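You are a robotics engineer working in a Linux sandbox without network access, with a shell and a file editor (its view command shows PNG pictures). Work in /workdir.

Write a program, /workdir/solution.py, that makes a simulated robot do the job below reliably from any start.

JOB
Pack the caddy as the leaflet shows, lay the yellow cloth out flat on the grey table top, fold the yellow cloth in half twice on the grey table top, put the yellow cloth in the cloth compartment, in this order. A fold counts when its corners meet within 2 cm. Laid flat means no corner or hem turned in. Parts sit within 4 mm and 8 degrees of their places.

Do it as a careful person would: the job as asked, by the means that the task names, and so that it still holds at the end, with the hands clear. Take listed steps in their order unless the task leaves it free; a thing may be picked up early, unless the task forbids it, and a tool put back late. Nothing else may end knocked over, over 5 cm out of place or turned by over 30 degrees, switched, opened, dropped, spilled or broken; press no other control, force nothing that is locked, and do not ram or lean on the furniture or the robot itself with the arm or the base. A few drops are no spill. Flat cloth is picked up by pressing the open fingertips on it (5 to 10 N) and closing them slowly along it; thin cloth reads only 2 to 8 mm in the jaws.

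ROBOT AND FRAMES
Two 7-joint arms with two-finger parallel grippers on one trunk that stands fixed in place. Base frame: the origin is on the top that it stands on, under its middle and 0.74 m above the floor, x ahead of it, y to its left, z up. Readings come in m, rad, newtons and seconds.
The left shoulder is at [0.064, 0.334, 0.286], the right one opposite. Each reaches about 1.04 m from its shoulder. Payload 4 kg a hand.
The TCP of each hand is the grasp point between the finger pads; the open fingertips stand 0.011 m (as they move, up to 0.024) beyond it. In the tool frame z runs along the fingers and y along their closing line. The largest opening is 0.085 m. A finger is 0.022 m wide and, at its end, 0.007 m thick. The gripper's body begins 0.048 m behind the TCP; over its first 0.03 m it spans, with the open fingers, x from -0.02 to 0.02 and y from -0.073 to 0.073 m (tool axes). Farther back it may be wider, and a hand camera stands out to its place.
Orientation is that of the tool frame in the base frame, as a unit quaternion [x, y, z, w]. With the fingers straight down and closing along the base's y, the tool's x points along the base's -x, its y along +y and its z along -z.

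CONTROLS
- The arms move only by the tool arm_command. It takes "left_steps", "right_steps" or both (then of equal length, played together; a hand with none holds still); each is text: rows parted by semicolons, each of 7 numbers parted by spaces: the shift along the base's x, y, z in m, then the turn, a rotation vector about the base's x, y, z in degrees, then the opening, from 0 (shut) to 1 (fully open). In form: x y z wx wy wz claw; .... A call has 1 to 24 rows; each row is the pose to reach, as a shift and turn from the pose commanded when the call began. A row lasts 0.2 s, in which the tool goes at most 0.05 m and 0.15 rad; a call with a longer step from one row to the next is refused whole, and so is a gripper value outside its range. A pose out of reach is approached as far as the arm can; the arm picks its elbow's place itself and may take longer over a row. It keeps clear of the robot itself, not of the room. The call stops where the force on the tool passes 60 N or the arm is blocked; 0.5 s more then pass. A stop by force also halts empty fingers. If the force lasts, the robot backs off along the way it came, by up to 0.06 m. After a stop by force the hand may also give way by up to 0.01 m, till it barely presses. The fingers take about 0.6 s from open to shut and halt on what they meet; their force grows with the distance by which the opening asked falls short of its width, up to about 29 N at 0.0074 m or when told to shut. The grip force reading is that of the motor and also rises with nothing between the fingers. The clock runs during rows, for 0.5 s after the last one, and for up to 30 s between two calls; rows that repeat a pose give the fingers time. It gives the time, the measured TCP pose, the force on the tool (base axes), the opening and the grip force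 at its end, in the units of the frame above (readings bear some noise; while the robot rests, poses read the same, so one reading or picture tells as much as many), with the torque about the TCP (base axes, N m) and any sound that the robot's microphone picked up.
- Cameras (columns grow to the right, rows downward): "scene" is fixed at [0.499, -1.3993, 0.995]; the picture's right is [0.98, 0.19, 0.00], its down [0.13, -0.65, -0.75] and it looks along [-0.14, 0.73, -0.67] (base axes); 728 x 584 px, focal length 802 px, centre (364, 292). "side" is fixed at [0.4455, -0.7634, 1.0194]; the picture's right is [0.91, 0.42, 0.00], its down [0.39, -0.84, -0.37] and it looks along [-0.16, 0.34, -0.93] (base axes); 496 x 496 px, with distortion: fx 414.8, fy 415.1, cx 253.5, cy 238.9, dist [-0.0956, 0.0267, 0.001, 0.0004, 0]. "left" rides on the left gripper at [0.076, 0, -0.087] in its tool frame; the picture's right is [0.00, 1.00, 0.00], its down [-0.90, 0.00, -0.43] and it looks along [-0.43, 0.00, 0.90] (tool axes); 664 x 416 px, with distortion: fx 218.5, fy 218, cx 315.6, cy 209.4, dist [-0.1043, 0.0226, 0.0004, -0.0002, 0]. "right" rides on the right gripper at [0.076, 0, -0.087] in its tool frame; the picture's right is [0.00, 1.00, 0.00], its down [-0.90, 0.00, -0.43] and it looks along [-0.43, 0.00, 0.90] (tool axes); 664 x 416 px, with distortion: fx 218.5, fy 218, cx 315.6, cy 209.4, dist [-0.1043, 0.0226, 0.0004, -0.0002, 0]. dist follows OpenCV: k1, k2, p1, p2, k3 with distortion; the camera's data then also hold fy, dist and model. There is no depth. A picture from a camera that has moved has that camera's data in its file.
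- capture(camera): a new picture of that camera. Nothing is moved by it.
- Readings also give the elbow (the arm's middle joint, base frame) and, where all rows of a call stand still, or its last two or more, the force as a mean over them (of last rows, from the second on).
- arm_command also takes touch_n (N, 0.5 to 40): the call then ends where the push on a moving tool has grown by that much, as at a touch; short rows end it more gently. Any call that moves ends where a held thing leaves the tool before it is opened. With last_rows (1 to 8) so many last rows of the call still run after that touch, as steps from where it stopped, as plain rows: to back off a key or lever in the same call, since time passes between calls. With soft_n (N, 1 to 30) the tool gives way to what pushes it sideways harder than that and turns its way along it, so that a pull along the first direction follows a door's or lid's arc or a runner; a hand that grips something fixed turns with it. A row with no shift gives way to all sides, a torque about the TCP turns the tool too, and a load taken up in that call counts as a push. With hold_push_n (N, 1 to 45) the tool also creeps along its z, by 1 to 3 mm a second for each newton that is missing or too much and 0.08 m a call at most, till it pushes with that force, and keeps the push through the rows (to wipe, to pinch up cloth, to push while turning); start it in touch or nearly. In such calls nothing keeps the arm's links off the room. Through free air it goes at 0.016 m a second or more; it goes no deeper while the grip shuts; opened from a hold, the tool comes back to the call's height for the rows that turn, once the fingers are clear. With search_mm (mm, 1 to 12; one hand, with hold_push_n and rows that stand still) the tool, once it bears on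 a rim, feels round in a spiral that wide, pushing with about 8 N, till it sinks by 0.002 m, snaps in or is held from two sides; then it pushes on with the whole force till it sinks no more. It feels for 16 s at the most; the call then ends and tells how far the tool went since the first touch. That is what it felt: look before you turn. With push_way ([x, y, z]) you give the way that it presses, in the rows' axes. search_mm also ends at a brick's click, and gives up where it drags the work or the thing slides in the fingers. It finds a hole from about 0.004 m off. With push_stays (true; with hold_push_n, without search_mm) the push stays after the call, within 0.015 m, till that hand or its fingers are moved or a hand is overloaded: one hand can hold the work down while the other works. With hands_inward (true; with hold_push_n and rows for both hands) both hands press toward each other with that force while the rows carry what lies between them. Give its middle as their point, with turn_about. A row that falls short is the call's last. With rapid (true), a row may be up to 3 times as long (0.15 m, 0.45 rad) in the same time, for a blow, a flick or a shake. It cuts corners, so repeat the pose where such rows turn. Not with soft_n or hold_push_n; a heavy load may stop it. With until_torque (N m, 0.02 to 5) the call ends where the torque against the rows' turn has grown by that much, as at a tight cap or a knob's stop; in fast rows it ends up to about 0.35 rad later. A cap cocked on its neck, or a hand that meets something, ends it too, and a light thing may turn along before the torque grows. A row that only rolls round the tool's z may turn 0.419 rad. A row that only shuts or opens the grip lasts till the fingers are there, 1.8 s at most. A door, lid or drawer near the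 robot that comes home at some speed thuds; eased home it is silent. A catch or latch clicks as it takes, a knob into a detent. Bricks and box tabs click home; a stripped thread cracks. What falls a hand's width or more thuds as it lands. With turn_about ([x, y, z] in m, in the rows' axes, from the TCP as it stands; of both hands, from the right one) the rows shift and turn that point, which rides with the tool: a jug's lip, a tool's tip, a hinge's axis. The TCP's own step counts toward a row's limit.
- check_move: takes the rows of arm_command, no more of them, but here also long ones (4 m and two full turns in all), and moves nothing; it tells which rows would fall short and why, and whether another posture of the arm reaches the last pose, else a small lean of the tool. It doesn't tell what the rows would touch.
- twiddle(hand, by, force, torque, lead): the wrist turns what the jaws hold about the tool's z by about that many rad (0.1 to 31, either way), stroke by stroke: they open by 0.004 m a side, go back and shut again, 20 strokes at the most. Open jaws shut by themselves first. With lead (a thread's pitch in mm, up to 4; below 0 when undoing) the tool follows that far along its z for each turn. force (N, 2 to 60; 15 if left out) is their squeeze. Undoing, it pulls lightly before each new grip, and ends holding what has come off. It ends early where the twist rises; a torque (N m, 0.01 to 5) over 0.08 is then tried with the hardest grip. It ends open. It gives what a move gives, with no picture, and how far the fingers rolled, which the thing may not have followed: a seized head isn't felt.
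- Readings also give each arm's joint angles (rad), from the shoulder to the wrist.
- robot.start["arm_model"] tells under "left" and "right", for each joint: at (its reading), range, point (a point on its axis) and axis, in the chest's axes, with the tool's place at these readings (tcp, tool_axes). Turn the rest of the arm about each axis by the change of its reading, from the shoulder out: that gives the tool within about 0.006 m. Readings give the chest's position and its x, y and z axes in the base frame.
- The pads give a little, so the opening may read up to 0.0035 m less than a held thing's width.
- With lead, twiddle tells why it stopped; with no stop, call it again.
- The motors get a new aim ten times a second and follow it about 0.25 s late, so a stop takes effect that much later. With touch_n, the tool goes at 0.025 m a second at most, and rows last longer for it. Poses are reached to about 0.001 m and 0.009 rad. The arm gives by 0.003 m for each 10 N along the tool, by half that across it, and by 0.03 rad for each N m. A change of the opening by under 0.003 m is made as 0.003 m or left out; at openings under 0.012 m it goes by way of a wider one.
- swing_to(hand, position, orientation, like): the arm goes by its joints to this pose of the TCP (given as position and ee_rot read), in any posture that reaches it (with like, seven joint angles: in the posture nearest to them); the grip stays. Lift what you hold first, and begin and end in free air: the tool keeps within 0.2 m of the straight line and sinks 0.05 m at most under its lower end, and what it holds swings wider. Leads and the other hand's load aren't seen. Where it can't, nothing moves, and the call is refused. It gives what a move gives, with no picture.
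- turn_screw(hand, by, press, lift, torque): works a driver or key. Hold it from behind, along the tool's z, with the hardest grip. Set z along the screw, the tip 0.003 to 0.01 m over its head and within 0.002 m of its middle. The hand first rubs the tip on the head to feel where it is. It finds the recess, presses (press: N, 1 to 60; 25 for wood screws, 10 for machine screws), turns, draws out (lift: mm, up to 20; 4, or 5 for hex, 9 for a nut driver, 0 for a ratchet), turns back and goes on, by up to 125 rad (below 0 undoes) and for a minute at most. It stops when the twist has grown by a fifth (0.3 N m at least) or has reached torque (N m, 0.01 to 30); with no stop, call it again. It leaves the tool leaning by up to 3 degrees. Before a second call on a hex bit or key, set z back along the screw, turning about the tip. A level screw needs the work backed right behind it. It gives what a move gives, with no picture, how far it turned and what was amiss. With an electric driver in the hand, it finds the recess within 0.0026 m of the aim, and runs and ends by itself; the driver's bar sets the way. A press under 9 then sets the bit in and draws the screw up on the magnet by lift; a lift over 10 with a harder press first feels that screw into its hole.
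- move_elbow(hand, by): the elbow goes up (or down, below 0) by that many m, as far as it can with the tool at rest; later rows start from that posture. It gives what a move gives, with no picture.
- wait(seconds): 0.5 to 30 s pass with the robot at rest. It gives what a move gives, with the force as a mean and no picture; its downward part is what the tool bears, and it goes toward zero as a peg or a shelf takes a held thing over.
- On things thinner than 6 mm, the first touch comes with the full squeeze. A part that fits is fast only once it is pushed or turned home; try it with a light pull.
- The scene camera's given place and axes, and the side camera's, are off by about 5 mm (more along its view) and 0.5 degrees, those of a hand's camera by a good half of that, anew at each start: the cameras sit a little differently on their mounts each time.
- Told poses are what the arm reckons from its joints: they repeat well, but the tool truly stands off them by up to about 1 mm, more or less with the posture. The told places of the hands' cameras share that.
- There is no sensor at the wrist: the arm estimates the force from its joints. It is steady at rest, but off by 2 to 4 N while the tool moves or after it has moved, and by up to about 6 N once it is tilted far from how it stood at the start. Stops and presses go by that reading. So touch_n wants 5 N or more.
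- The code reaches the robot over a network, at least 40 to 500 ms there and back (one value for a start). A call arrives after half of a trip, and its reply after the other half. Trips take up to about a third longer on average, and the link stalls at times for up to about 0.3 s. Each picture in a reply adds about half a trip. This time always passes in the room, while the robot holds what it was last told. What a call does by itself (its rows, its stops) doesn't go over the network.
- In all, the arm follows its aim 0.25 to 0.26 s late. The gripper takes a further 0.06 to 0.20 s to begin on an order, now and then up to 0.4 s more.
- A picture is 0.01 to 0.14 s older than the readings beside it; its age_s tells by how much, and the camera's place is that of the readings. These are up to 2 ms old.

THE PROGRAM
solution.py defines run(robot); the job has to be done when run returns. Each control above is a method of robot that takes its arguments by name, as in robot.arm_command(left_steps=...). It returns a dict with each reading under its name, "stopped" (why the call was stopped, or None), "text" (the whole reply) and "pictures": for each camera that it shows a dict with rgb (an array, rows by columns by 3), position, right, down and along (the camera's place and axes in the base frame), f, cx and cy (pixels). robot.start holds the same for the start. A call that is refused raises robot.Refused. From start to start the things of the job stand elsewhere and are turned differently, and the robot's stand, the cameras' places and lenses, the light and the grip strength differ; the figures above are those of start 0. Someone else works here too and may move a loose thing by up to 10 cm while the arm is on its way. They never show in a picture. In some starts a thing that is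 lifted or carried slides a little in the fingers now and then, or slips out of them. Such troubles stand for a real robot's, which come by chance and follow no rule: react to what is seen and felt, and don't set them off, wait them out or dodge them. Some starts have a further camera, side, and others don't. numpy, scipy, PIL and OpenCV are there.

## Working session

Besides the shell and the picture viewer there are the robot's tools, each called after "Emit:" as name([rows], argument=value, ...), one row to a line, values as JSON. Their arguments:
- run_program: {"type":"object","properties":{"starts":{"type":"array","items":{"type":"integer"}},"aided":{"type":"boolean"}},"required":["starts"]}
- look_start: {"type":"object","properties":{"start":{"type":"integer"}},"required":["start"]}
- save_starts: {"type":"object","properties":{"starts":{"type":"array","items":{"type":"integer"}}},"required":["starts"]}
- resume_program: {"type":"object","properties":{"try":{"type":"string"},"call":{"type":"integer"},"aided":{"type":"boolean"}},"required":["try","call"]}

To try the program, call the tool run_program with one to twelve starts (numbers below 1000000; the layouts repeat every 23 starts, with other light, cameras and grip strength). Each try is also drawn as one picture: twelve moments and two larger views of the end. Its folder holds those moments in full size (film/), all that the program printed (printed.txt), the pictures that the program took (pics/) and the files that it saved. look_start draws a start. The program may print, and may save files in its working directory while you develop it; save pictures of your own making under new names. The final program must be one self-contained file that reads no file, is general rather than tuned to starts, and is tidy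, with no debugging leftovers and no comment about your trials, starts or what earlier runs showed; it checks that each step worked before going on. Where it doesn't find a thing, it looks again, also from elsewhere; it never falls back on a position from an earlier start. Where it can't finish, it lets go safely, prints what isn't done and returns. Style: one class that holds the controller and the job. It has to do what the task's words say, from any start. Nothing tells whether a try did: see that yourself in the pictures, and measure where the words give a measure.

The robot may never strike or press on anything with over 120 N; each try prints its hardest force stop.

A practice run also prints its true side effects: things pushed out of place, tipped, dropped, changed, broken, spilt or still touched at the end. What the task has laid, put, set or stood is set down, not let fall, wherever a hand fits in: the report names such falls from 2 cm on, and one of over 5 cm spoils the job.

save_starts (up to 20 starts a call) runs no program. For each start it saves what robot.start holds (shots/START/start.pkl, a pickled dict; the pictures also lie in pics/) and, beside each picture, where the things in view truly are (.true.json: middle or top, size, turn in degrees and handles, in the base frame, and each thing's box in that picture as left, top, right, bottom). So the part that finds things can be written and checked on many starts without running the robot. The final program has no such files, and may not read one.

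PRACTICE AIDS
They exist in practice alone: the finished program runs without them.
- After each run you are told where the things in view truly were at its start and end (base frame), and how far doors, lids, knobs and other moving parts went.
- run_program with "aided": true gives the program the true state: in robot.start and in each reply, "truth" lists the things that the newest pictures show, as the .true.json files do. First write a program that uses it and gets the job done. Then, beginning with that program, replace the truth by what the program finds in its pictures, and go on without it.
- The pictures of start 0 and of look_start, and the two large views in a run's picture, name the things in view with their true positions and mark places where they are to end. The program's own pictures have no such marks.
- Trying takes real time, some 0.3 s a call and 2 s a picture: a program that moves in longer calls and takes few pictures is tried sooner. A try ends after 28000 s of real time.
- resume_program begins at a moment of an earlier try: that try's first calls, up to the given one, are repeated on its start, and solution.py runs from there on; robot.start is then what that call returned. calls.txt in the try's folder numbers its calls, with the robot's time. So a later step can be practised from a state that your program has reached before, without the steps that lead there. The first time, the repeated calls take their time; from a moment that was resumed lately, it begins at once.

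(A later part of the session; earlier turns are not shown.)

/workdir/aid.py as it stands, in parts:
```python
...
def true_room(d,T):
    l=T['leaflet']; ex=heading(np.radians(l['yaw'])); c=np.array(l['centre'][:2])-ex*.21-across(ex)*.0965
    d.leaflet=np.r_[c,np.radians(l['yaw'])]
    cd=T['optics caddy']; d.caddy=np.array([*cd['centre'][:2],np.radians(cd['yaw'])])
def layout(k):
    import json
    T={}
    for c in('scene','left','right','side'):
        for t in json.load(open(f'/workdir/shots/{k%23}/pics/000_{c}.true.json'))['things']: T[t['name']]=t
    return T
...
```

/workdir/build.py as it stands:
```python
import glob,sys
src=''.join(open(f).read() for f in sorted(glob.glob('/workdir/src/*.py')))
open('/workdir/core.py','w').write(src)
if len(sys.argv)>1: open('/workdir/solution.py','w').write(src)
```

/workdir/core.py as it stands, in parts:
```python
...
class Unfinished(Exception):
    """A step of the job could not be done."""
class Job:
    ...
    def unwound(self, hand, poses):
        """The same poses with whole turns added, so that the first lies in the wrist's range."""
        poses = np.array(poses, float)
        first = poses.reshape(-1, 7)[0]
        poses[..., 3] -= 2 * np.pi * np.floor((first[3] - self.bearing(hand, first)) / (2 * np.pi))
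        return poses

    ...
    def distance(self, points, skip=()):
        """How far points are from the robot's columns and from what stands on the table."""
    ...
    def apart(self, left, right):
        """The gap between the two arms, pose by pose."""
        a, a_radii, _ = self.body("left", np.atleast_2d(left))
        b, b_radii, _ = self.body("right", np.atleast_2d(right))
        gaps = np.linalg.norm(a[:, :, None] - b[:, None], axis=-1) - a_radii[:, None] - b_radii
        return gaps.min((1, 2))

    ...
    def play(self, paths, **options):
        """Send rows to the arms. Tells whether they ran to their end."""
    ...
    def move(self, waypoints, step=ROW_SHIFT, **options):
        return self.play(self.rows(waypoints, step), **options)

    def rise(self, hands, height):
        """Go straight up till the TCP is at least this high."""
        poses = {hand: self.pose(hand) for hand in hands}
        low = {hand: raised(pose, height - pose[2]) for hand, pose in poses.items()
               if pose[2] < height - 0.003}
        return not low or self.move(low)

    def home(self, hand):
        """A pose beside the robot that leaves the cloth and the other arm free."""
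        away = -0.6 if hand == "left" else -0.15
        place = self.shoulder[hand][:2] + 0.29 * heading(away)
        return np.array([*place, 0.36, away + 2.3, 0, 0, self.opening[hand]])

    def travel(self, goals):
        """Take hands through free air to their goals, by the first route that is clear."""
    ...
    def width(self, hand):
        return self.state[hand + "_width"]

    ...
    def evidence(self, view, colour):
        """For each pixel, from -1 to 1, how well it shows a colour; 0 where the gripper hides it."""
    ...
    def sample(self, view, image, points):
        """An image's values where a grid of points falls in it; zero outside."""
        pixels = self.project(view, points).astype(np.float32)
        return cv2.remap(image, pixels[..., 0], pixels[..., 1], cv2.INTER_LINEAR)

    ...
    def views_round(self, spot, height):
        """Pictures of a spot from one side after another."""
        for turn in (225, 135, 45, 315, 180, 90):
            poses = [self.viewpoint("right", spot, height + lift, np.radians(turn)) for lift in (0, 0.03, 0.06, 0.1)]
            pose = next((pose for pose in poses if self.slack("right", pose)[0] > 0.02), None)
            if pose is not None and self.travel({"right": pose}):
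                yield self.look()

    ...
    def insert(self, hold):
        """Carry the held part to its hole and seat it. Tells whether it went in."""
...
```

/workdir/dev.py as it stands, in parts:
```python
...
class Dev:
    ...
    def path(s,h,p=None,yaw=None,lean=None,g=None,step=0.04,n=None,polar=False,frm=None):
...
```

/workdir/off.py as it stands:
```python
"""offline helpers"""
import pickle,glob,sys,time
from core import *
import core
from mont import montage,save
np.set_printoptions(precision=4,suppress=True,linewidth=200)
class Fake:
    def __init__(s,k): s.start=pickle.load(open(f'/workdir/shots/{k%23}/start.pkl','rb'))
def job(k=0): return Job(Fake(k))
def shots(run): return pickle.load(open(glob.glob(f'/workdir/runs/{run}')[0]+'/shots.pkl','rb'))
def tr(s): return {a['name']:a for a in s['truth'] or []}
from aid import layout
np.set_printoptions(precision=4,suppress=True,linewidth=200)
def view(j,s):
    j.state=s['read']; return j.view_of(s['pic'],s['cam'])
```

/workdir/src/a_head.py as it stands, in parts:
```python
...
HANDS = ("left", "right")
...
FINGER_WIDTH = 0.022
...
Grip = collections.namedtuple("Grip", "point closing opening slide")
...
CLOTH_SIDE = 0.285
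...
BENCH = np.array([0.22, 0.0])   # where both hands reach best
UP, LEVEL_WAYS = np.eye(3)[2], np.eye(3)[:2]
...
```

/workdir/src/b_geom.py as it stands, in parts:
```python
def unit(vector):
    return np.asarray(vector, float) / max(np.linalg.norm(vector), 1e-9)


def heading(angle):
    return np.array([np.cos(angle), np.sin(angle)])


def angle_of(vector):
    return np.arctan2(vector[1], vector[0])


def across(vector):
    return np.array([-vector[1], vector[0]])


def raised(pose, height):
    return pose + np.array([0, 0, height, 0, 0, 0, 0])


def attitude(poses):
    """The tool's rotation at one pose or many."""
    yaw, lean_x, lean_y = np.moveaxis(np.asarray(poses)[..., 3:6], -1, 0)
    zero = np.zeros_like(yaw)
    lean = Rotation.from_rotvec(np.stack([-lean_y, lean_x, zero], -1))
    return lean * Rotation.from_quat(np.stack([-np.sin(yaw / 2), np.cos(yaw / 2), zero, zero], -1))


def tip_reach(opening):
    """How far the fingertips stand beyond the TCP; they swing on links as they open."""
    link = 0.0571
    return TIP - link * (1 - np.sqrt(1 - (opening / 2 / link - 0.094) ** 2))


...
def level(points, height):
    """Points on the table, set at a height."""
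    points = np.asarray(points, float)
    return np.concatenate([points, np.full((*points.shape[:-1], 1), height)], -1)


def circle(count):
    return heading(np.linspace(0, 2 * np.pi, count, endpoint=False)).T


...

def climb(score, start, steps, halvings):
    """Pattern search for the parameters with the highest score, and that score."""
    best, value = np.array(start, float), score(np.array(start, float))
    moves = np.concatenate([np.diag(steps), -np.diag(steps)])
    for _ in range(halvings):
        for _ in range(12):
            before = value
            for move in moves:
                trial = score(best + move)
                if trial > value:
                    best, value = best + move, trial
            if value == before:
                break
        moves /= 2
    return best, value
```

```bash
cd /workdir && git init -q 2>/dev/null; cat > src/g_cloth.py <<'E'

    # ---- Seeing the cloth ----

    def see_cloth(self, height=0.34):
        """The cloth's outline on the table, anticlockwise, as points 2 mm apart."""
        self.rise(HANDS, 0.14)
        self.travel({"left": self.home("left")})
        spots = [np.median(self.cloth, 0), BENCH, *(BENCH + 0.25 * circle(5))]
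        for _ in range(8):
            spot = spots.pop(0)
            span = np.arange(-0.4, 0.4, 0.001)
            grid = level(np.dstack(np.meshgrid(span, span)) + spot, 0.002)
            yellow = seen = 0
            for view in self.views_round(spot, height):
                yellow = yellow + self.sample(view, self.evidence(view, "yellow"), grid)
                seen = seen + self.sample(view, view["free"], grid)
                mask = cv2.morphologyEx((yellow > 0).astype(np.uint8), cv2.MORPH_OPEN, np.ones((3, 3), np.uint8))
                contour = max(cv2.findContours(mask, cv2.RETR_EXTERNAL, cv2.CHAIN_APPROX_NONE)[0],
                              key=len, default=np.zeros((1, 1, 2), int))[:, 0]
                if len(contour) < 250:
                    break
                outline = grid[contour[:, 1], contour[:, 0], :2]
                if ndimage.minimum_filter(seen, 13)[contour[:, 1], contour[:, 0]].min() > 0.9:
                    self.cloth = evenly(ndimage.gaussian_filter1d(outline, 1.5, axis=0, mode="wrap"), 0.002)
                    return self.cloth
                if np.linalg.norm(outline.mean(0) - spot) > 0.1:
                    spots.insert(0, outline.mean(0))
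                    break
            if not spots:
                break
        raise Unfinished("the cloth was not found")

    # ---- Handling cloth ----

    def pinch(self, poses, slides, force=8):
        """Press open fingertips on the cloth and shut them slowly while the hands slide as given."""
        self.rise(HANDS, 0.14)
        idle = {hand: self.home(hand) for hand in HANDS if hand not in poses}
        if not ((not idle or self.travel(idle))
                and self.travel({hand: raised(pose, 0.09) for hand, pose in poses.items()})):
            return False
        self.move({hand: [raised(pose, 0.015), raised(pose, 0.004)] for hand, pose in poses.items()}, 0.03)
        self.play({hand: [self.pose(hand)] * 2 for hand in poses}, hold_push_n=force)
        count = int((min(pose[6] for pose in poses.values()) - 0.008) / 0.0036)
        paths = {}
        for hand, pose in poses.items():
            openings = np.r_[np.linspace(pose[6], 0.008, count + 1)[1:], 0]
            paths[hand] = np.tile(self.pose(hand), (len(openings), 1))
            paths[hand][:, :2] += np.outer(1 - openings / pose[6], slides[hand])
            paths[hand][:, 2] += tip_reach(openings) - tip_reach(pose[6])
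            paths[hand][:, 6] = openings
        self.play(paths, hold_push_n=force)
        self.play({hand: [raised(self.pose(hand), 0.004)] * 2 for hand in poses})
        return all(self.width(hand) > 0.0008 for hand in poses)

    def let_go(self, hands, opening=0.03, slides=None):
        """Open and rise. With slides the fingertips press as they open, which smooths the pleats out."""
        shares = np.r_[0, 0, np.linspace(0, 1, 7)[1:]] if slides else np.array([0.5, 1, 1])
        paths = {}
        for hand in hands:
            paths[hand] = np.tile(self.pose(hand), (len(shares), 1))
            paths[hand][:, 6] = shares * opening
            if slides:
                paths[hand][:, :2] += np.outer(shares, slides[hand])
        self.play(paths, **({"hold_push_n": 5} if slides else {}))
        self.move({hand: raised(self.pose(hand), 0.12) for hand in hands})

    def track(self, hand, tips, yaws, opening, pitches):
        """Poses that take the fingertips along a line, pitched about the closing axis where needed."""
        pitches = np.asarray(pitches)
        poses = np.zeros((len(tips), len(pitches), 7))
        poses[..., 3] = yaws[:, None]
        poses[..., 4:6] = heading(yaws).T[:, None] * pitches[:, None]
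        poses[0, :, 6] = opening
        turn = attitude(poses.reshape(-1, 7)).as_matrix().reshape(*poses.shape[:2], 3, 3)
        poses[..., :3] = tips[:, None] - turn[..., 2] * tip_reach(poses[..., 6:])
        poses[..., 2] += np.abs(np.sin(pitches)) * FINGER_WIDTH / 2
        poses = self.unwound(hand, poses)
        slack = self.slack(hand, poses.reshape(-1, 7)).reshape(poses.shape[:2])
        cost = 20 * np.maximum(0.02 - slack, 0) + 0.05 * np.abs(pitches)
        change = 0.15 * np.abs(pitches[:, None] - pitches) + np.maximum(
            np.abs(pitches[:, None] - pitches) - 0.2, 0)
        total, came_from = cost[0], []
        for row in cost[1:]:
            came_from.append((total + change).argmin(1))
            total = (total + change).min(1) + row
        chosen = [total.argmin()]
        for links in came_from[::-1]:
            chosen.insert(0, links[chosen[0]])
        picked = np.arange(len(tips)), chosen
        return poses[picked], slack[picked].min(), total.min() / len(tips)

    def plan_hands(self, tips, yaws, openings, splay=0.0):
        """The best poses for hands whose fingertips are to follow lines; each may be turned half round."""
        pitches = np.linspace(-0.6, 0.6, 9)
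        options = []
        for hand in tips:
            options.append([])
            for flip in (0, np.pi):
                allowed = pitches
                if splay:
                    outward = tips[hand][0, :2] - np.mean([line[0, :2] for line in tips.values()], 0)
                    allowed = np.arange(splay, 0.61, 0.1) * np.sign(heading(yaws[hand][0] + flip) @ outward)
                options[-1].append(self.track(hand, tips[hand], yaws[hand] + flip, openings[hand], allowed))
        plans = []
        for choice in itertools.product(*options):
            paths = {hand: option[0] for hand, option in zip(tips, choice)}
            margin = min(option[1] for option in choice)
            if len(paths) == 2:
                margin = min(margin, self.apart(paths["left"], paths["right"]).min())
            plans.append((min(margin, 0.02) - 0.02 * sum(option[2] for option in choice), margin, paths))
        return max(plans, key=lambda plan: plan[0])

    def lay_lines(self, grips, centre, depth, place, turned, forward, floor=0.0):
        """Fingertip lines and yaws that lift cloth by grips and draw it down on the table.

        The grips' middle ends at the place, moving in the direction forward, after they have
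        been turned about it. The cloth hangs by the depth below them.
        """
        held = {hand: grip.point + grip.slide for hand, grip in grips.items()}
        middle = np.mean(list(held.values()), 0)
        top = depth + 0.04 + floor
        start = place - forward * (depth + 0.01)
        shares = np.linspace(0, 1, 2 + int(abs(turned) / 0.2))[1:]
        keys = [(middle, 0, 0.05), ((middle + centre) / 2, 0, top * 0.55), (centre, 0, top)]
        keys += [(centre + (start - centre) * share, turned * share, top) for share in shares]
        keys += [(start + forward * ahead, turned, floor + height) for ahead, height in (
            (0.015, depth - 0.01), (0.4 * depth + 0.015, 0.6 * depth),
            (depth - 0.025, 0.03), (depth + 0.01, 0.003))]
        tips, yaws = {}, {}
        for hand, point in held.items():
            arm = point - middle
            tips[hand] = np.array([[*grips[hand].point, 0]] + [
                [*(spot + 0.99 * (arm * np.cos(turn) + across(arm) * np.sin(turn))), height]
                for spot, turn, height in keys])
            yaws[hand] = angle_of(across(grips[hand].closing)) + np.array([0] + [key[1] for key in keys])
        return tips, yaws

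    def plan_lay(self, grips, centre, depth, shape, crosswise=True, splay=0.0, sequel=None):
        """Choose hands and a free place on the table for lifting the cloth by grips and laying it down.

        The cloth comes to lie behind the grips, on the side where its centre is now. The shape lists
        points of the laid cloth, sideways and back from the grips, with the room each needs.
        """
        points = np.array([grip.point for grip in grips])
        middle = points.mean(0)
        forward = unit(middle - centre)
        if len(grips) == 2:
            forward = across(unit(points[1] - points[0]))
            forward *= np.sign(forward @ (middle - centre))
        shifts = np.array(list(itertools.product(np.arange(-0.08, 0.1, 0.02), np.arange(-0.12, 0.15, 0.03))))
        candidates = []
        for angle in np.radians(np.arange(0, 360, 15)):
            ahead = heading(angle)
            turned = (angle - angle_of(forward) + np.pi) % (2 * np.pi) - np.pi
            places = BENCH + shifts + ahead * depth / 2
            outline = places[:, None] + shape[:, :1] * across(ahead) - shape[:, 1:2] * ahead
            room = np.min([self.distance(level(outline, height)) - need
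                           for height, need in ((0.0, 0.01), (0.09, shape[:, 2]))], (0, 2))
            worth = (np.minimum(room, 0.015) - 0.06 * np.linalg.norm(shifts, axis=1) - 0.002 * abs(turned)
                     - 0.012 * ahead[1 if crosswise else 0] ** 2)
            candidates += [(worth[k], places[k], ahead, turned) for k in np.argsort(-worth)[:4]]
        best = None
        for worth, place, ahead, turned in sorted(candidates, key=lambda item: -item[0])[:40]:
            if best and worth + 0.02 < best[0] + 0.003:
                break
            worth += sequel(place, ahead) if sequel else 0
            for hands in itertools.permutations(HANDS, len(grips)):
                shared = dict(zip(hands, grips))
                tips, yaws = self.lay_lines(shared, centre, depth, place, turned, ahead)
                if len(hands) == 2 and min(tips["left"][:, 1] - tips["right"][:, 1]) < -0.06:
                    continue
                score, margin, paths = self.plan_hands(
                    tips, yaws, {hand: grip.opening for hand, grip in shared.items()}, splay)
                if best is None or worth + score > best[0]:
                    best = worth + score, {"paths": paths, "grips": shared, "margin": margin,
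                                           "place": place, "forward": ahead, "turned": turned}
        return best[1] if best and best[1]["margin"] > -0.003 else None

    def lift_and_lay(self, plan, spread=False):
        """Pinch at a plan's first poses, follow the rest and let go. Tells whether the grips held."""
        paths, slides = plan["paths"], {hand: grip.slide for hand, grip in plan["grips"].items()}
        held = self.pinch({hand: path[0] for hand, path in paths.items()}, slides)
        if held:
            for part, step in ((slice(1, -4), 0.03), (slice(-4, None), 0.022)):
                if not self.move({hand: path[part] for hand, path in paths.items()}, step):
                    self.move({hand: path[part][-1] for hand, path in paths.items()}, step)
            held = all(self.width(hand) > 0.0005 for hand in paths)
            self.cloth = (plan["place"] - plan["forward"] * 0.14)[None]
        turn = Rotation.from_rotvec(UP * plan["turned"]).as_matrix()[:2, :2]
        self.let_go(list(paths), 0.04, {hand: -turn @ slides[hand] for hand in paths} if spread and held else None)
        return held
E
cat > src/h_flat.py <<'E'

    # ---- Laying the cloth flat ----

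    def tip_grip(self, corner):
        """A grip across a corner of any shape."""
        inward = heading(angle_of(corner.edges[0]) + corner.angle / 2)
        return Grip(corner.point + 0.022 * inward, across(inward), 0.04, np.zeros(2))

    def edge_grip(self, corner, other):
        """A grip on a square corner that pleats its edge toward another corner and turns nothing in."""
        which = np.argmax(corner.edges @ (other.point - corner.point))
        edge = corner.edges[which]
        inward = across(edge) * (1 - 2 * which)
        return Grip(corner.point + 0.025 * edge + 0.012 * inward, edge, 0.036, 0.018 * edge)

    def plan_hang(self, corner, centre):
        """Lift the cloth by one corner and draw it out to its full length."""
        shape = np.array([(0, 0, 0.06), (0.07, 0.2, 0.01), (-0.07, 0.2, 0.01), (0.07, 0.3, 0.01),
                          (-0.07, 0.3, 0.01), (0, 0.39, 0.06)])
        return self.plan_lay([self.tip_grip(corner)], centre, 0.39, shape, crosswise=False)

    def plan_diagonal(self, ends, centre):
        """Lift the cloth by two opposite corners and lay it down as a triangle."""
        grips = [self.tip_grip(corner) for corner in ends]
        shape = np.array([(0.2, 0, 0.05), (-0.2, 0, 0.05), (0, 0, 0.01), (0.1, 0.1, 0.01), (-0.1, 0.1, 0.01), (0, 0.2, 0.06)])
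        middle, side = (grips[0].point + grips[1].point) / 2, across(unit(grips[1].point - grips[0].point))
        plans = [self.plan_lay(grips, middle + 0.005 * sign * side, 0.2, shape) for sign in (1, -1)]
        return max(filter(None, plans), key=lambda plan: min(plan["margin"], 0.015) + 0.005 * plan["forward"][0], default=None)

    def plan_edge(self, ends, centre):
        """Lift the cloth by two neighbouring corners and lay it down open."""
        grips = [self.edge_grip(corner, other) if abs(corner.angle - np.pi / 2) < 0.45 else self.tip_grip(corner)
                 for corner, other in (ends, ends[::-1])]
        half = CLOTH_SIDE / 2
        shape = np.array([(side * half, back * half, 0.05 if side and back != 1 else 0.01)
                          for side in (-1, 0, 1) for back in (0, 1, 2)])
        return self.plan_lay(grips, centre, CLOTH_SIDE - 0.01, shape)
E
python3 - <<'E'
p='src/b_geom.py'; s=open(p).read()
s=s.replace("def climb(",'''def evenly(loop, spacing):
    """Evenly spaced points round a closed line, anticlockwise."""
    loop = np.r_[loop, loop[:1]][::1 if cv2.contourArea(loop.astype(np.float32), True) > 0 else -1]
    way = np.r_[0, np.cumsum(np.linalg.norm(np.diff(loop, axis=0), axis=1))]
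    return np.stack([np.interp(np.arange(0, way[-1], spacing), way, values) for values in loop.T], 1)


def area_of(outline):
    return cv2.contourArea(outline.astype(np.float32))


def middle_of(outline):
    moments = cv2.moments(1000 * outline.astype(np.float32))
    return np.array([moments["m10"], moments["m01"]]) / moments["m00"] / 1000


def corners_of(outline):
    """The corners that point out of an outline with points 2 mm apart."""
    def angle(ahead, behind):
        return (angle_of(behind) - angle_of(ahead)) % (2 * np.pi)

    angles = angle((np.roll(outline, -12, 0) - outline).T, (np.roll(outline, 12, 0) - outline).T)
    corners = []
    for index in np.flatnonzero((angles == ndimage.minimum_filter1d(angles, 21, mode="wrap")) & (angles < 2.4)):
        edges, lengths = [], []
        for way in (1, -1):
            leg = outline[(index + way * np.arange(3, 220)) % len(outline)]
            edges.append(unit(leg[22] - leg[0]))
            count = 5
            while count < len(leg) and np.abs(
                    (leg[:count] - leg[0]) @ across(unit(leg[count] - leg[0]))).max() < 0.008:
                count += 2
            lengths.append(np.linalg.norm(leg[count - 2] - outline[index]))
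        corners.append(Corner(outline[index], np.array(edges), np.array(lengths), angle(*edges)))
    return corners


def climb(''')
open(p,'w').write(s)
E
grep -c "Corner = \|CLOTH_SIDE" src/a_head.py; python3 build.py
cat > fake.py <<'E'
"""dry run of see_cloth / planning on a stored picture"""
from off import *
from aid import true_room
def outline_of(j,s,spot):
    v=view(j,s); j.rise=lambda *a:1; j.travel=lambda *a:1; j.views_round=lambda *a:iter([v]); j.cloth=np.array([spot]); return j.see_cloth()
if __name__=='__main__':
    j=job(1); true_room(j,layout(1)); S=shots('031_start1'); o=outline_of(j,S[-1],(.28,.02)); print(area_of(o),middle_of(o))
    for k in corners_of(o): print(k)
    K=corners_of(o); t=time.time(); p=j.plan_hang(K[0],middle_of(o)); print(time.time()-t,p['margin'],p['place'],p['forward'])
    sq=evenly(np.array([(.1,-.14),(.385,-.14),(.385,.145),(.1,.145)]),.002); K=corners_of(sq); print([k.point for k in K]); t=time.time()
    p=j.plan_edge((K[0],K[-1]),middle_of(sq)); print(time.time()-t,p and (p['margin'],p['place'],p['forward']))
    tri=evenly(np.array([(.2,-.2),(.28,0),(.2,.2),(.15,0)]),.002); K=corners_of(tri); print([k.point for k in K]); t=time.time()
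    p=j.plan_diagonal((K[0],K[-1]),middle_of(tri)); print(time.time()-t,p and (p['margin'],p['place'],p['forward']))
E
python3 fake.py; git add -A src *.py >/dev/null 2>&1; git commit -qm wip 2>&1 | tail -1
```

```text
2
0.020966331360445616 [0.2883 0.025 ]
Corner(point=array([ 0.3583, -0.0496]), edges=array([[ 0.0228,  0.9997],
       [-0.9982,  0.0596]]), lengths=array([0.1426, 0.1465]), angle=np.float64(1.5339759081784625))
Corner(point=array([0.3635, 0.0897]), edges=array([[-0.996 ,  0.0896],
       [-0.0759, -0.9971]]), lengths=array([0.1437, 0.1415]), angle=np.float64(1.5845307809386835))
Corner(point=array([0.2218, 0.101 ]), edges=array([[-0.0274, -0.9996],
       [ 0.9996, -0.0289]]), lengths=array([0.1431, 0.1428]), angle=np.float64(1.5692567852137451))
Corner(point=array([ 0.2144, -0.0413]), edges=array([[ 0.9977, -0.0675],
       [ 0.0315,  0.9995]]), lengths=array([0.1446, 0.1439]), angle=np.float64(1.6068621463282742))
0.02554488182067871 0.03804133656276211 [ 0.22  -0.195] [-0. -1.]
[array([ 0.1 , -0.14]), array([ 0.385, -0.139]), array([0.385, 0.145]), array([0.1  , 0.144])]
0.029628515243530273 (np.float64(0.024152549075617202), array([0.1025, 0.    ]), array([-1.,  0.]))
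[array([ 0.2, -0.2]), array([0.2798, 0.0006]), array([0.2003, 0.1992])]
0.06261730194091797 (np.float64(0.04266278846022681), array([ 0.34, -0.03]), array([1., 0.]))
bash: line 406: git: command not found
```

```bash
cd /workdir && ls && wc -l src/*.py && cat solution.py
```

```text
__pycache__
aid.py
build.py
core.py
crop.py
dev.py
fake.py
lab.py
m1.py
mont.py
off.py
pick.py
pics
pk.py
queue.txt
runs
shots
show.py
solution.py
src
start0
t1.py
t10.py
t11.py
t2.py
t3.py
t4.py
t5.py
t6.py
t7.py
t8.py
t9.py
top.py
v
   93 src/a_head.py
  122 src/b_geom.py
  216 src/c_control.py
  106 src/d_sight.py
  154 src/e_room.py
  319 src/f_pack.py
  188 src/f_parts.py
  192 src/g_cloth.py
   37 src/h_flat.py
    4 src/z_tail.py
 1431 total
import sys; sys.path.insert(0,'/workdir')
from lab import *
def see(d,tag):
    d.tag=tag; o=d.see_cloth(); d.tag=''; d.shots[-1]['outline']=o
    K=corners_of(o); print(tag,'t',round(d.state['time']),'area %.2f'%(area_of(o)/.285**2),'open',d.truth['yellow cloth']['lies_open'],len(K),end=' ')
    return o,K,middle_of(o)
def do(d,plan,**k):
    if plan is None: print('NO PLAN'); raise Unfinished('no plan')
    d.shots[-1]['grips']=list(plan['grips'].values())
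    r=d.lift_and_lay(plan,**k); print(''.join(h[0] for h in plan['paths']),'m %.3f'%plan['margin'],'fwd',round(np.degrees(angle_of(plan['forward']))),'turn',round(np.degrees(plan['turned'])),r)
def job(d):
    d.survey()
    o,K,c=see(d,'S0')
    for i in range(3):
        K.sort(key=(lambda k:-np.linalg.norm(k.point-c)) if i==0 else (lambda k:k.point@plan['forward']))
        plan=next(filter(None,(d.plan_hang(k,c) for k in K[:3])),None); do(d,plan)
        o,K,c=see(d,'S1')
        ends=max(itertools.combinations(K,2),key=lambda p:np.linalg.norm(p[0].point-p[1].point))
        L=np.linalg.norm(ends[0].point-ends[1].point); print('L %.3f'%L,end=' ')
        if L>.355: break
    plan=d.plan_diagonal(ends,c); do(d,plan)
    o,K,c=see(d,'S2')
    f=plan['forward']; apex=min(K,key=lambda k:k.point@f); E=[min(K,key=lambda k:s*k.point@across(f)) for s in (1,-1)]
    P=[p for p in (d.plan_edge((apex,e),c) for e in E) if p]; plan=max(P,key=lambda p:p['margin'],default=None); do(d,plan)
    o,K,c=see(d,'S3')
    f=plan['forward']; E=[min(K,key=lambda k:k.point@(f+s*across(f))) for s in (1,-1)]
    plan=d.plan_edge(E,c); do(d,plan,spread=True)
    o,K,c=see(d,'S4')
def run(robot): main(robot,job)
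```

```bash
cd /workdir && cat src/a_head.py src/b_geom.py src/c_control.py
```

```text
"""Pack the optics caddy, lay the cloth out flat, fold it twice and stow it.

A pose is the array [x, y, z, yaw, lean_x, lean_y, opening] of a hand's TCP. At yaw 0 the fingers
point down and close along y, and the hand's camera looks ahead along x. The lean is the angle by
which the wrist is tipped away from the vertical, as a vector on the table.
"""
import collections
import itertools

import cv2
import numpy as np
from scipy import ndimage, optimize
from scipy.spatial.transform import Rotation

HANDS = ("left", "right")
OPEN = 0.085
UPPER_ARM, FOREARM, HAND_LENGTH = 0.42, 0.314, 0.31
TIP = 0.024                     # shut fingertips stand this far beyond the TCP
FINGER_WIDTH = 0.022
ROW_SHIFT, ROW_TURN, ROWS_A_CALL = 0.047, 0.14, 24

# The hand as balls in the tool frame: x, y, z, radius, growth of y with the opening.
HAND_BALLS = np.array(
    [(0, s * y, z, r, s * k) for s in (1, -1) for y, z, r, k in (
        (0.003, 0.008, 0.011, 0.5), (0.008, -0.015, 0.014, 0.5),
        (0.022, -0.04, 0.019, 0.33), (0.043, -0.068, 0.021, 0.1))]
    + [(0, 0, -0.09, 0.04, 0), (0, 0, -0.135, 0.046, 0), (0, 0, -0.19, 0.046, 0),
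       (0, 0, -0.25, 0.048, 0), (0, 0, -0.31, 0.052, 0), (-0.035, 0, -0.1, 0.028, 0),
       (0.075, 0, -0.1, 0.028, 0), (0.055, 0.02, -0.16, 0.032, 0),
       (0.055, -0.02, -0.16, 0.032, 0)])

# Colours, once the table is made neutral: hue and its tolerance in degrees, usual saturation.
COLOURS = {"red": (6, 10, 0.7), "orange": (23, 7, 0.66), "tan": (31, 7, 0.48),
           "yellow": (46, 10, 0.66), "green": (124, 25, 0.42), "teal": (177, 20, 0.36),
           "glass": (211, 10, 0.4), "blue": (223, 14, 0.52), "paper": (35, 25, 0.1)}

# A part has a hole in the caddy (x, y, radius), is held with the fingertips at a height where it
# has a width, and is made of turned pieces (from height, to height, their radii, colour).
Part = collections.namedtuple("Part", "hole tips width pieces radius height")
# A corner of the cloth's outline: its two edges' directions and straight lengths, and the angle between.
Corner = collections.namedtuple("Corner", "point edges lengths angle")
# A grip on cloth: the fingers' middle, their closing direction, their opening, the hand's slide as they shut.
Grip = collections.namedtuple("Grip", "point closing opening slide")
Sighting = collections.namedtuple("Sighting", "foot axis total share")


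def turned(hole, tips, width, *pieces):
    return Part(np.array(hole), tips, width, pieces,
                max(piece[3] for piece in pieces), pieces[-1][1])


# The leaflet's steps in their order.
PARTS = {
    "orange cover glass pot": turned(
        (0.1197, -0.0634, 0.0205), 0.0235, 0.041,
        (0, 0.0245, 0.02, 0.02, "white"), (0.0245, 0.036, 0.0205, 0.0205, "orange")),
    "blue cover glass pot": turned(
        (0.1197, -0.002, 0.0205), 0.0235, 0.041,
        (0, 0.025, 0.02, 0.02, "white"), (0.025, 0.036, 0.0205, 0.0205, "blue")),
    "magnifying loupe": turned(
        (0.0622, -0.0714, 0.019), 0.0305, 0.028,
        (0, 0.022, 0.0185, 0.0185, None), (0.022, 0.0285, 0.0185, 0.0185, "dark"),
        (0.0285, 0.044, 0.0132, 0.0132, "dark"), (0.044, 0.044, 0.011, 0.011, "glass")),
    "lens brush": turned(
        (0.0602, -0.0298, 0.0115), 0.025, 0.022,
        (0, 0.0405, 0.0104, 0.0104, "tan"), (0.0405, 0.048, 0.0065, 0.0065, "white"),
        (0.048, 0.0685, 0.0065, 0.0085, "dark"), (0.0685, 0.074, 0.0085, 0.0075, "dark")),
    "swab tube": turned(
        (0.0602, 0.0168, 0.0145), 0.048, 0.0285,
        (0, 0.028, 0.014, 0.014, "white"), (0.028, 0.066, 0.013, 0.013, "green"),
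        (0.066, 0.08, 0.014, 0.014, "green")),
    "lens cleaner bottle": turned(
        (0.0602, 0.0673, 0.0175), 0.036, 0.034,
        (0, 0.0223, 0.017, 0.017, "white"), (0.0223, 0.0528, 0.016, 0.016, "teal"),
        (0.0528, 0.062, 0.016, 0.016, "white"), (0.062, 0.088, 0.0095, 0.0095, "white")),
    "air blower": turned(
        (0.1177, 0.0614, 0.0225), 0.024, 0.048,
        (0, 0.015, 0.0208, 0.0228, "red"), (0.015, 0.033, 0.0228, 0.024, "red"),
        (0.033, 0.05, 0.024, 0.0215, "red"), (0.05, 0.0705, 0.0215, 0.008, "red"),
        (0.0705, 0.098, 0.0045, 0.0018, "dark")),
}
CLOTH_SIDE = 0.285
CADDY_SIZE = np.array([0.316, 0.204, 0.028])
CADDY_FLOOR, FOAM_TOP, FOAM_FROM = 0.006, 0.0255, 0.034
BAY_MIDDLE, BAY_SIZE = np.array([-0.0615, 0]), np.array([0.184, 0.196])     # the cloth compartment
LEAFLET_SIZE, LEAFLET_LEAN = np.array([0.42, 0.193, 0.265]), np.radians(26)
WALL = (np.pi / 4, 0.44)         # the direction of the wall behind the table, and its distance
TABLE_FRONT = -0.24             # where the table's front edge is, in that direction
BENCH = np.array([0.22, 0.0])   # where both hands reach best
UP, LEVEL_WAYS = np.eye(3)[2], np.eye(3)[:2]
LOOK_HEIGHT = 0.36              # clear of everything on the table
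# Spots to look at, along the wall and toward it, and the way to face, which together cover the table.
LOOKOUTS = ((0.62, -0.03, 90), (0.3, 0.12, 180), (0.8, -0.08, 120), (0.45, -0.12, 40), (0.7, 0.1, 330))


def unit(vector):
    return np.asarray(vector, float) / max(np.linalg.norm(vector), 1e-9)


def heading(angle):
    return np.array([np.cos(angle), np.sin(angle)])


def angle_of(vector):
    return np.arctan2(vector[1], vector[0])


def across(vector):
    return np.array([-vector[1], vector[0]])


def raised(pose, height):
    return pose + np.array([0, 0, height, 0, 0, 0, 0])


def attitude(poses):
    """The tool's rotation at one pose or many."""
    yaw, lean_x, lean_y = np.moveaxis(np.asarray(poses)[..., 3:6], -1, 0)
    zero = np.zeros_like(yaw)
    lean = Rotation.from_rotvec(np.stack([-lean_y, lean_x, zero], -1))
    return lean * Rotation.from_quat(np.stack([-np.sin(yaw / 2), np.cos(yaw / 2), zero, zero], -1))


def tip_reach(opening):
    """How far the fingertips stand beyond the TCP; they swing on links as they open."""
    link = 0.0571
    return TIP - link * (1 - np.sqrt(1 - (opening / 2 / link - 0.094) ** 2))


def tip_pose(point, yaw, lean=(0, 0), opening=0.0):
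    """The pose that puts the lowest edge of the fingertips at a point's height, over it."""
    pose = np.array([*point, yaw, *lean, opening], float)
    turn = attitude(pose).as_matrix()
    pose[:3] -= turn[:, 2] * tip_reach(opening)
    pose[2] += abs(turn[2, 0]) * FINGER_WIDTH / 2 + abs(turn[2, 1]) * opening / 2
    return pose


def tip_of(pose):
    return pose[:3] + attitude(pose).apply([0, 0, tip_reach(pose[6])])


def level(points, height):
    """Points on the table, set at a height."""
    points = np.asarray(points, float)
    return np.concatenate([points, np.full((*points.shape[:-1], 1), height)], -1)


def circle(count):
    return heading(np.linspace(0, 2 * np.pi, count, endpoint=False)).T


def placed(frame, points):
    """Points given in a frame (x, y, yaw), on the table."""
    axis = heading(frame[2])
    return frame[:2] + np.asarray(points) @ np.array([axis, across(axis)])


def from_box(beyond):
    """The signed distance from a box, given how far a point is beyond each pair of its sides."""
    return np.linalg.norm(np.maximum(beyond, 0), axis=-1) + np.minimum(beyond.max(-1), 0)


def evenly(loop, spacing):
    """Evenly spaced points round a closed line, anticlockwise."""
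    loop = np.r_[loop, loop[:1]][::1 if cv2.contourArea(loop.astype(np.float32), True) > 0 else -1]
    way = np.r_[0, np.cumsum(np.linalg.norm(np.diff(loop, axis=0), axis=1))]
    return np.stack([np.interp(np.arange(0, way[-1], spacing), way, values) for values in loop.T], 1)


def area_of(outline):
    return cv2.contourArea(outline.astype(np.float32))


def middle_of(outline):
    moments = cv2.moments(1000 * outline.astype(np.float32))
    return np.array([moments["m10"], moments["m01"]]) / moments["m00"] / 1000


def corners_of(outline):
    """The corners that point out of an outline with points 2 mm apart."""
    def angle(ahead, behind):
        return (angle_of(behind) - angle_of(ahead)) % (2 * np.pi)

    angles = angle((np.roll(outline, -12, 0) - outline).T, (np.roll(outline, 12, 0) - outline).T)
    corners = []
    for index in np.flatnonzero((angles == ndimage.minimum_filter1d(angles, 21, mode="wrap")) & (angles < 2.4)):
        edges, lengths = [], []
        for way in (1, -1):
            leg = outline[(index + way * np.arange(3, 220)) % len(outline)]
            edges.append(unit(leg[22] - leg[0]))
            count = 5
            while count < len(leg) and np.abs(
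                    (leg[:count] - leg[0]) @ across(unit(leg[count] - leg[0]))).max() < 0.008:
                count += 2
            lengths.append(np.linalg.norm(leg[count - 2] - outline[index]))
        corners.append(Corner(outline[index], np.array(edges), np.array(lengths), angle(*edges)))
    return corners


def climb(score, start, steps, halvings):
    """Pattern search for the parameters with the highest score, and that score."""
    best, value = np.array(start, float), score(np.array(start, float))
    moves = np.concatenate([np.diag(steps), -np.diag(steps)])
    for _ in range(halvings):
        for _ in range(12):
            before = value
            for move in moves:
                trial = score(best + move)
                if trial > value:
                    best, value = best + move, trial
            if value == before:
                break
        moves /= 2
    return best, value


class Unfinished(Exception):
    """A step of the job could not be done."""


class Job:
    """The robot's controller, its sight, and the steps of the job."""

    def __init__(self, robot):
        self.robot = robot
        self.state = robot.start
        chest = np.array(robot.start["chest position"])
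        self.shoulder = {}
        for hand in HANDS:
            points = robot.start["arm_model"][hand]["point"]
            self.shoulder[hand] = chest + [points[0][0], points[0][1], points[1][2]]
        self.opening = {hand: min(robot.start[hand + "_width"], OPEN) for hand in HANDS}
        self.mount = {hand: np.zeros(6) for hand in HANDS}
        self.leaflet = None
        self.caddy = None
        self.parts = {}
        self.packed = []
        self.fallen = {}
        self.held = None
        self.cloth = None
        self.grey = {}

    # ---- Poses and clearance ----

    def bearing(self, hand, poses):
        """The direction from the shoulder to the wrist."""
        poses = np.asarray(poses)
        wrist = poses[..., :2] + HAND_LENGTH * poses[..., 4:6] - self.shoulder[hand][:2]
        return np.arctan2(wrist[..., 1], wrist[..., 0])

    def unwound(self, hand, poses):
        """The same poses with whole turns added, so that the first lies in the wrist's range."""
        poses = np.array(poses, float)
        first = poses.reshape(-1, 7)[0]
        poses[..., 3] -= 2 * np.pi * np.floor((first[3] - self.bearing(hand, first)) / (2 * np.pi))
        return poses

    def pose(self, hand):
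        turn = Rotation.from_quat(self.state[hand + "_ee_rot"])
        back = -turn.apply([0, 0, 1])
        lean = unit(back[:2]) * np.arctan2(np.hypot(back[0], back[1]), back[2])
        ahead = (Rotation.from_rotvec([lean[1], -lean[0], 0]) * turn).apply([-1, 0, 0])
        return self.unwound(
            hand, [*self.state[hand + "_position"], angle_of(ahead), *lean, self.opening[hand]])

    def body(self, hand, poses):
        """Balls that cover the hand and the arm, elbow up: centres for each pose, and radii."""
        local = np.repeat(HAND_BALLS[None, :, :3], len(poses), 0)
        local[..., 1] += poses[:, 6:7] * HAND_BALLS[:, 4]
        turn = attitude(poses).as_matrix()
        centres = poses[:, None, :3] + local @ turn.transpose(0, 2, 1)
        shoulder = self.shoulder[hand]
        wrist = poses[:, :3] - HAND_LENGTH * turn[:, :, 2]
        span = np.linalg.norm(wrist - shoulder, axis=1, keepdims=True)
        along = (wrist - shoulder) / span
        up = np.array([0, 0, 1]) - along * along[:, 2:]
        up /= np.linalg.norm(up, axis=1, keepdims=True)
        foot = np.minimum((span ** 2 + UPPER_ARM ** 2 - FOREARM ** 2) / (2 * span), UPPER_ARM)
        elbow = shoulder + along * foot + up * np.sqrt(UPPER_ARM ** 2 - foot ** 2)
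        forearm = [wrist + (elbow - wrist) * share for share in (0.25, 0.5, 0.75, 1)]
        return (np.concatenate([centres, np.stack(forearm, 1)], 1),
                np.r_[HAND_BALLS[:, 3], [0.05] * 4], span[:, 0])

    def distance(self, points, skip=()):
        """How far points are from the robot's columns and from what stands on the table."""
        flat, height = points[..., :2], points[..., 2]

        def upright(gap, top):
            return np.where((gap > 0) & (height > top), np.hypot(gap, height - top),
                            np.maximum(gap, height - top))

        columns = [((0, 0), 0.06, 0.11), ((-0.03, 0), 0.04, 0.6)]
        columns += [(shoulder[:2], 0.05, 0.34) for shoulder in self.shoulder.values()]
        for name, foot, axis in self.parts_over_caddy((name, *stance) for name, stance in self.parts.items()):
            if name not in skip:
                part = PARTS[name]
                ends = foot + np.outer((0, 0.5, 1), axis) * part.height
                top = ends[:, 2].max() + part.radius * np.hypot(*axis[:2])
                columns += [(end[:2], part.radius, top) for end in ends[:1 if abs(axis[2]) > 0.99 else 3]]
        gaps = [upright(np.linalg.norm(flat - middle, axis=-1) - radius, top)
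                for middle, radius, top in columns]
        if self.caddy is not None and "caddy" not in skip:
            local = self.in_caddy(flat)
            gap = np.maximum(from_box(np.abs(local) - CADDY_SIZE[:2] / 2),
                             -from_box(np.abs(local - BAY_MIDDLE) - BAY_SIZE / 2))
            gaps.append(upright(gap, CADDY_SIZE[2]))
        if self.leaflet is not None:
            gaps.append(self.room_distance(points))
        return np.min(gaps, 0)

    def slack(self, hand, poses, skip=()):
        """For each pose the least margin, in m, to obstacles, to the reach and to the wrist's stop."""
        poses = np.atleast_2d(poses)
        centres, radii, span = self.body(hand, poses)
        clear = (self.distance(centres, skip) - radii).min(1)
        floor = (centres[:, 8:, 2] - radii[8:]).min(1)
        twist = np.pi - np.abs(poses[:, 3] - self.bearing(hand, poses) - np.pi)
        return np.min([clear, floor, span - 0.25, 0.73 - span, (twist - 0.3) * 0.15], 0)

    def apart(self, left, right):
        """The gap between the two arms, pose by pose."""
        a, a_radii, _ = self.body("left", np.atleast_2d(left))
        b, b_radii, _ = self.body("right", np.atleast_2d(right))
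        gaps = np.linalg.norm(a[:, :, None] - b[:, None], axis=-1) - a_radii[:, None] - b_radii
        return gaps.min((1, 2))

    def margin(self, paths, skip=()):
        """The least margin along the paths of one hand or both; a hand with none stands still."""
        both = {hand: paths[hand] if hand in paths else self.pose(hand) for hand in HANDS}
        return min(self.apart(both["left"], both["right"]).min(),
                   *(self.slack(hand, path, skip).min() for hand, path in paths.items()))

    # ---- Motion ----

    def between(self, hand, start, goal, shares, swing):
        """Poses on the way to a goal: straight, or swinging round the shoulder."""
        poses = start + np.outer(shares, goal - start)
        if swing:
            a, b = start[:2] - self.shoulder[hand][:2], goal[:2] - self.shoulder[hand][:2]
            radius = np.interp(shares, (0, 1), (np.linalg.norm(a), np.linalg.norm(b)))
            angle = np.interp(shares, (0, 1), (angle_of(a), angle_of(b)))
            poses[:, :2] = self.shoulder[hand][:2] + (radius * heading(angle)).T
        return poses

    def rows(self, waypoints, step=ROW_SHIFT, swing=False):
        """Cut the waypoints of one hand or both into rows that begin at the present poses."""
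        at = {hand: self.pose(hand) for hand in waypoints}
        paths = {hand: [] for hand in waypoints}
        for goals in zip(*(np.atleast_2d(points) for points in waypoints.values())):
            goals = dict(zip(waypoints, goals))
            count = 1
            for hand, goal in goals.items():
                poses = self.between(hand, at[hand], goal, np.linspace(0, 1, 9), swing)
                turns = attitude(poses[1:]) * attitude(poses[:-1]).inv()
                count = max(count, 8 * np.linalg.norm(np.diff(poses[:, :3], axis=0), axis=1).max() / step,
                            8 * turns.magnitude().max() / ROW_TURN)
            shares = np.linspace(0, 1, int(np.ceil(count)) + 1)[1:]
            for hand, goal in goals.items():
                paths[hand].append(self.between(hand, at[hand], goal, shares, swing))
            at = goals
        return {hand: np.concatenate(legs) for hand, legs in paths.items()}

    def play(self, paths, **options):
        """Send rows to the arms. Tells whether they ran to their end."""
        count = max(len(path) for path in paths.values())
        for chunk in np.array_split(np.arange(count), -(-count // ROWS_A_CALL)):
            steps = {}
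            for hand, path in paths.items():
                poses = np.asarray(path)[chunk]
                turns = attitude(poses) * Rotation.from_quat(self.state[hand + "_ee_rot"]).inv()
                table = np.c_[poses[:, :3] - self.state[hand + "_position"],
                              turns.as_rotvec(degrees=True), np.clip(poses[:, 6] / OPEN, 0, 1)]
                steps[hand + "_steps"] = "; ".join(
                    " ".join(f"{value:.5f}" for value in row) for row in table)
            try:
                self.state = self.robot.arm_command(**steps, **options)
            except self.robot.Refused:
                return False
            self.opening.update({hand: path[chunk[-1]][6] for hand, path in paths.items()})
            if self.state["stopped"]:
                return False
        return True

    def move(self, waypoints, step=ROW_SHIFT, **options):
        return self.play(self.rows(waypoints, step), **options)

    def rise(self, hands, height):
        """Go straight up till the TCP is at least this high."""
        poses = {hand: self.pose(hand) for hand in hands}
        low = {hand: raised(pose, height - pose[2]) for hand, pose in poses.items()
               if pose[2] < height - 0.003}
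        return not low or self.move(low)

    def home(self, hand):
        """A pose beside the robot that leaves the cloth and the other arm free."""
        away = -0.6 if hand == "left" else -0.15
        place = self.shoulder[hand][:2] + 0.29 * heading(away)
        return np.array([*place, 0.36, away + 2.3, 0, 0, self.opening[hand]])

    def travel(self, goals):
        """Take hands through free air to their goals, by the first route that is clear."""
        goals = {hand: self.unwound(hand, goal) for hand, goal in goals.items()}
        starts = {hand: self.pose(hand) for hand in HANDS}
        ends = {**starts, **goals}
        needed = min(0.02, *(self.margin({hand: poses[hand] for hand in goals}) if len(goals) == 1
                             else self.margin(poses) for poses in (starts, ends))) - 0.003
        best = None
        for height, first in itertools.product((0, 0.2, 0.28, 0.36), (None, *HANDS)):
            if first and len(goals) == 1:
                continue
            waypoints = {}
            for hand in goals:
                start, end = (raised(pose, max(height - pose[2], 0))
                              for pose in (starts[hand], ends[hand]))
                middle = [] if first is None else [end if hand == first else start]
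                waypoints[hand] = ([start, *middle, end, ends[hand]] if height
                                   else [*middle, end])
            paths = self.rows(waypoints, swing=True)
            margin = self.margin(paths)
            if best is None or margin > best[0] + 0.002:
                best = margin, paths
            if margin >= needed:
                break
        if best[0] < min(needed, 0) - 0.005:
            return False
        return self.play(best[1]) and all(
            np.linalg.norm(self.pose(hand)[:3] - goal[:3]) < 0.01 for hand, goal in goals.items())

    def width(self, hand):
        return self.state[hand + "_width"]
```

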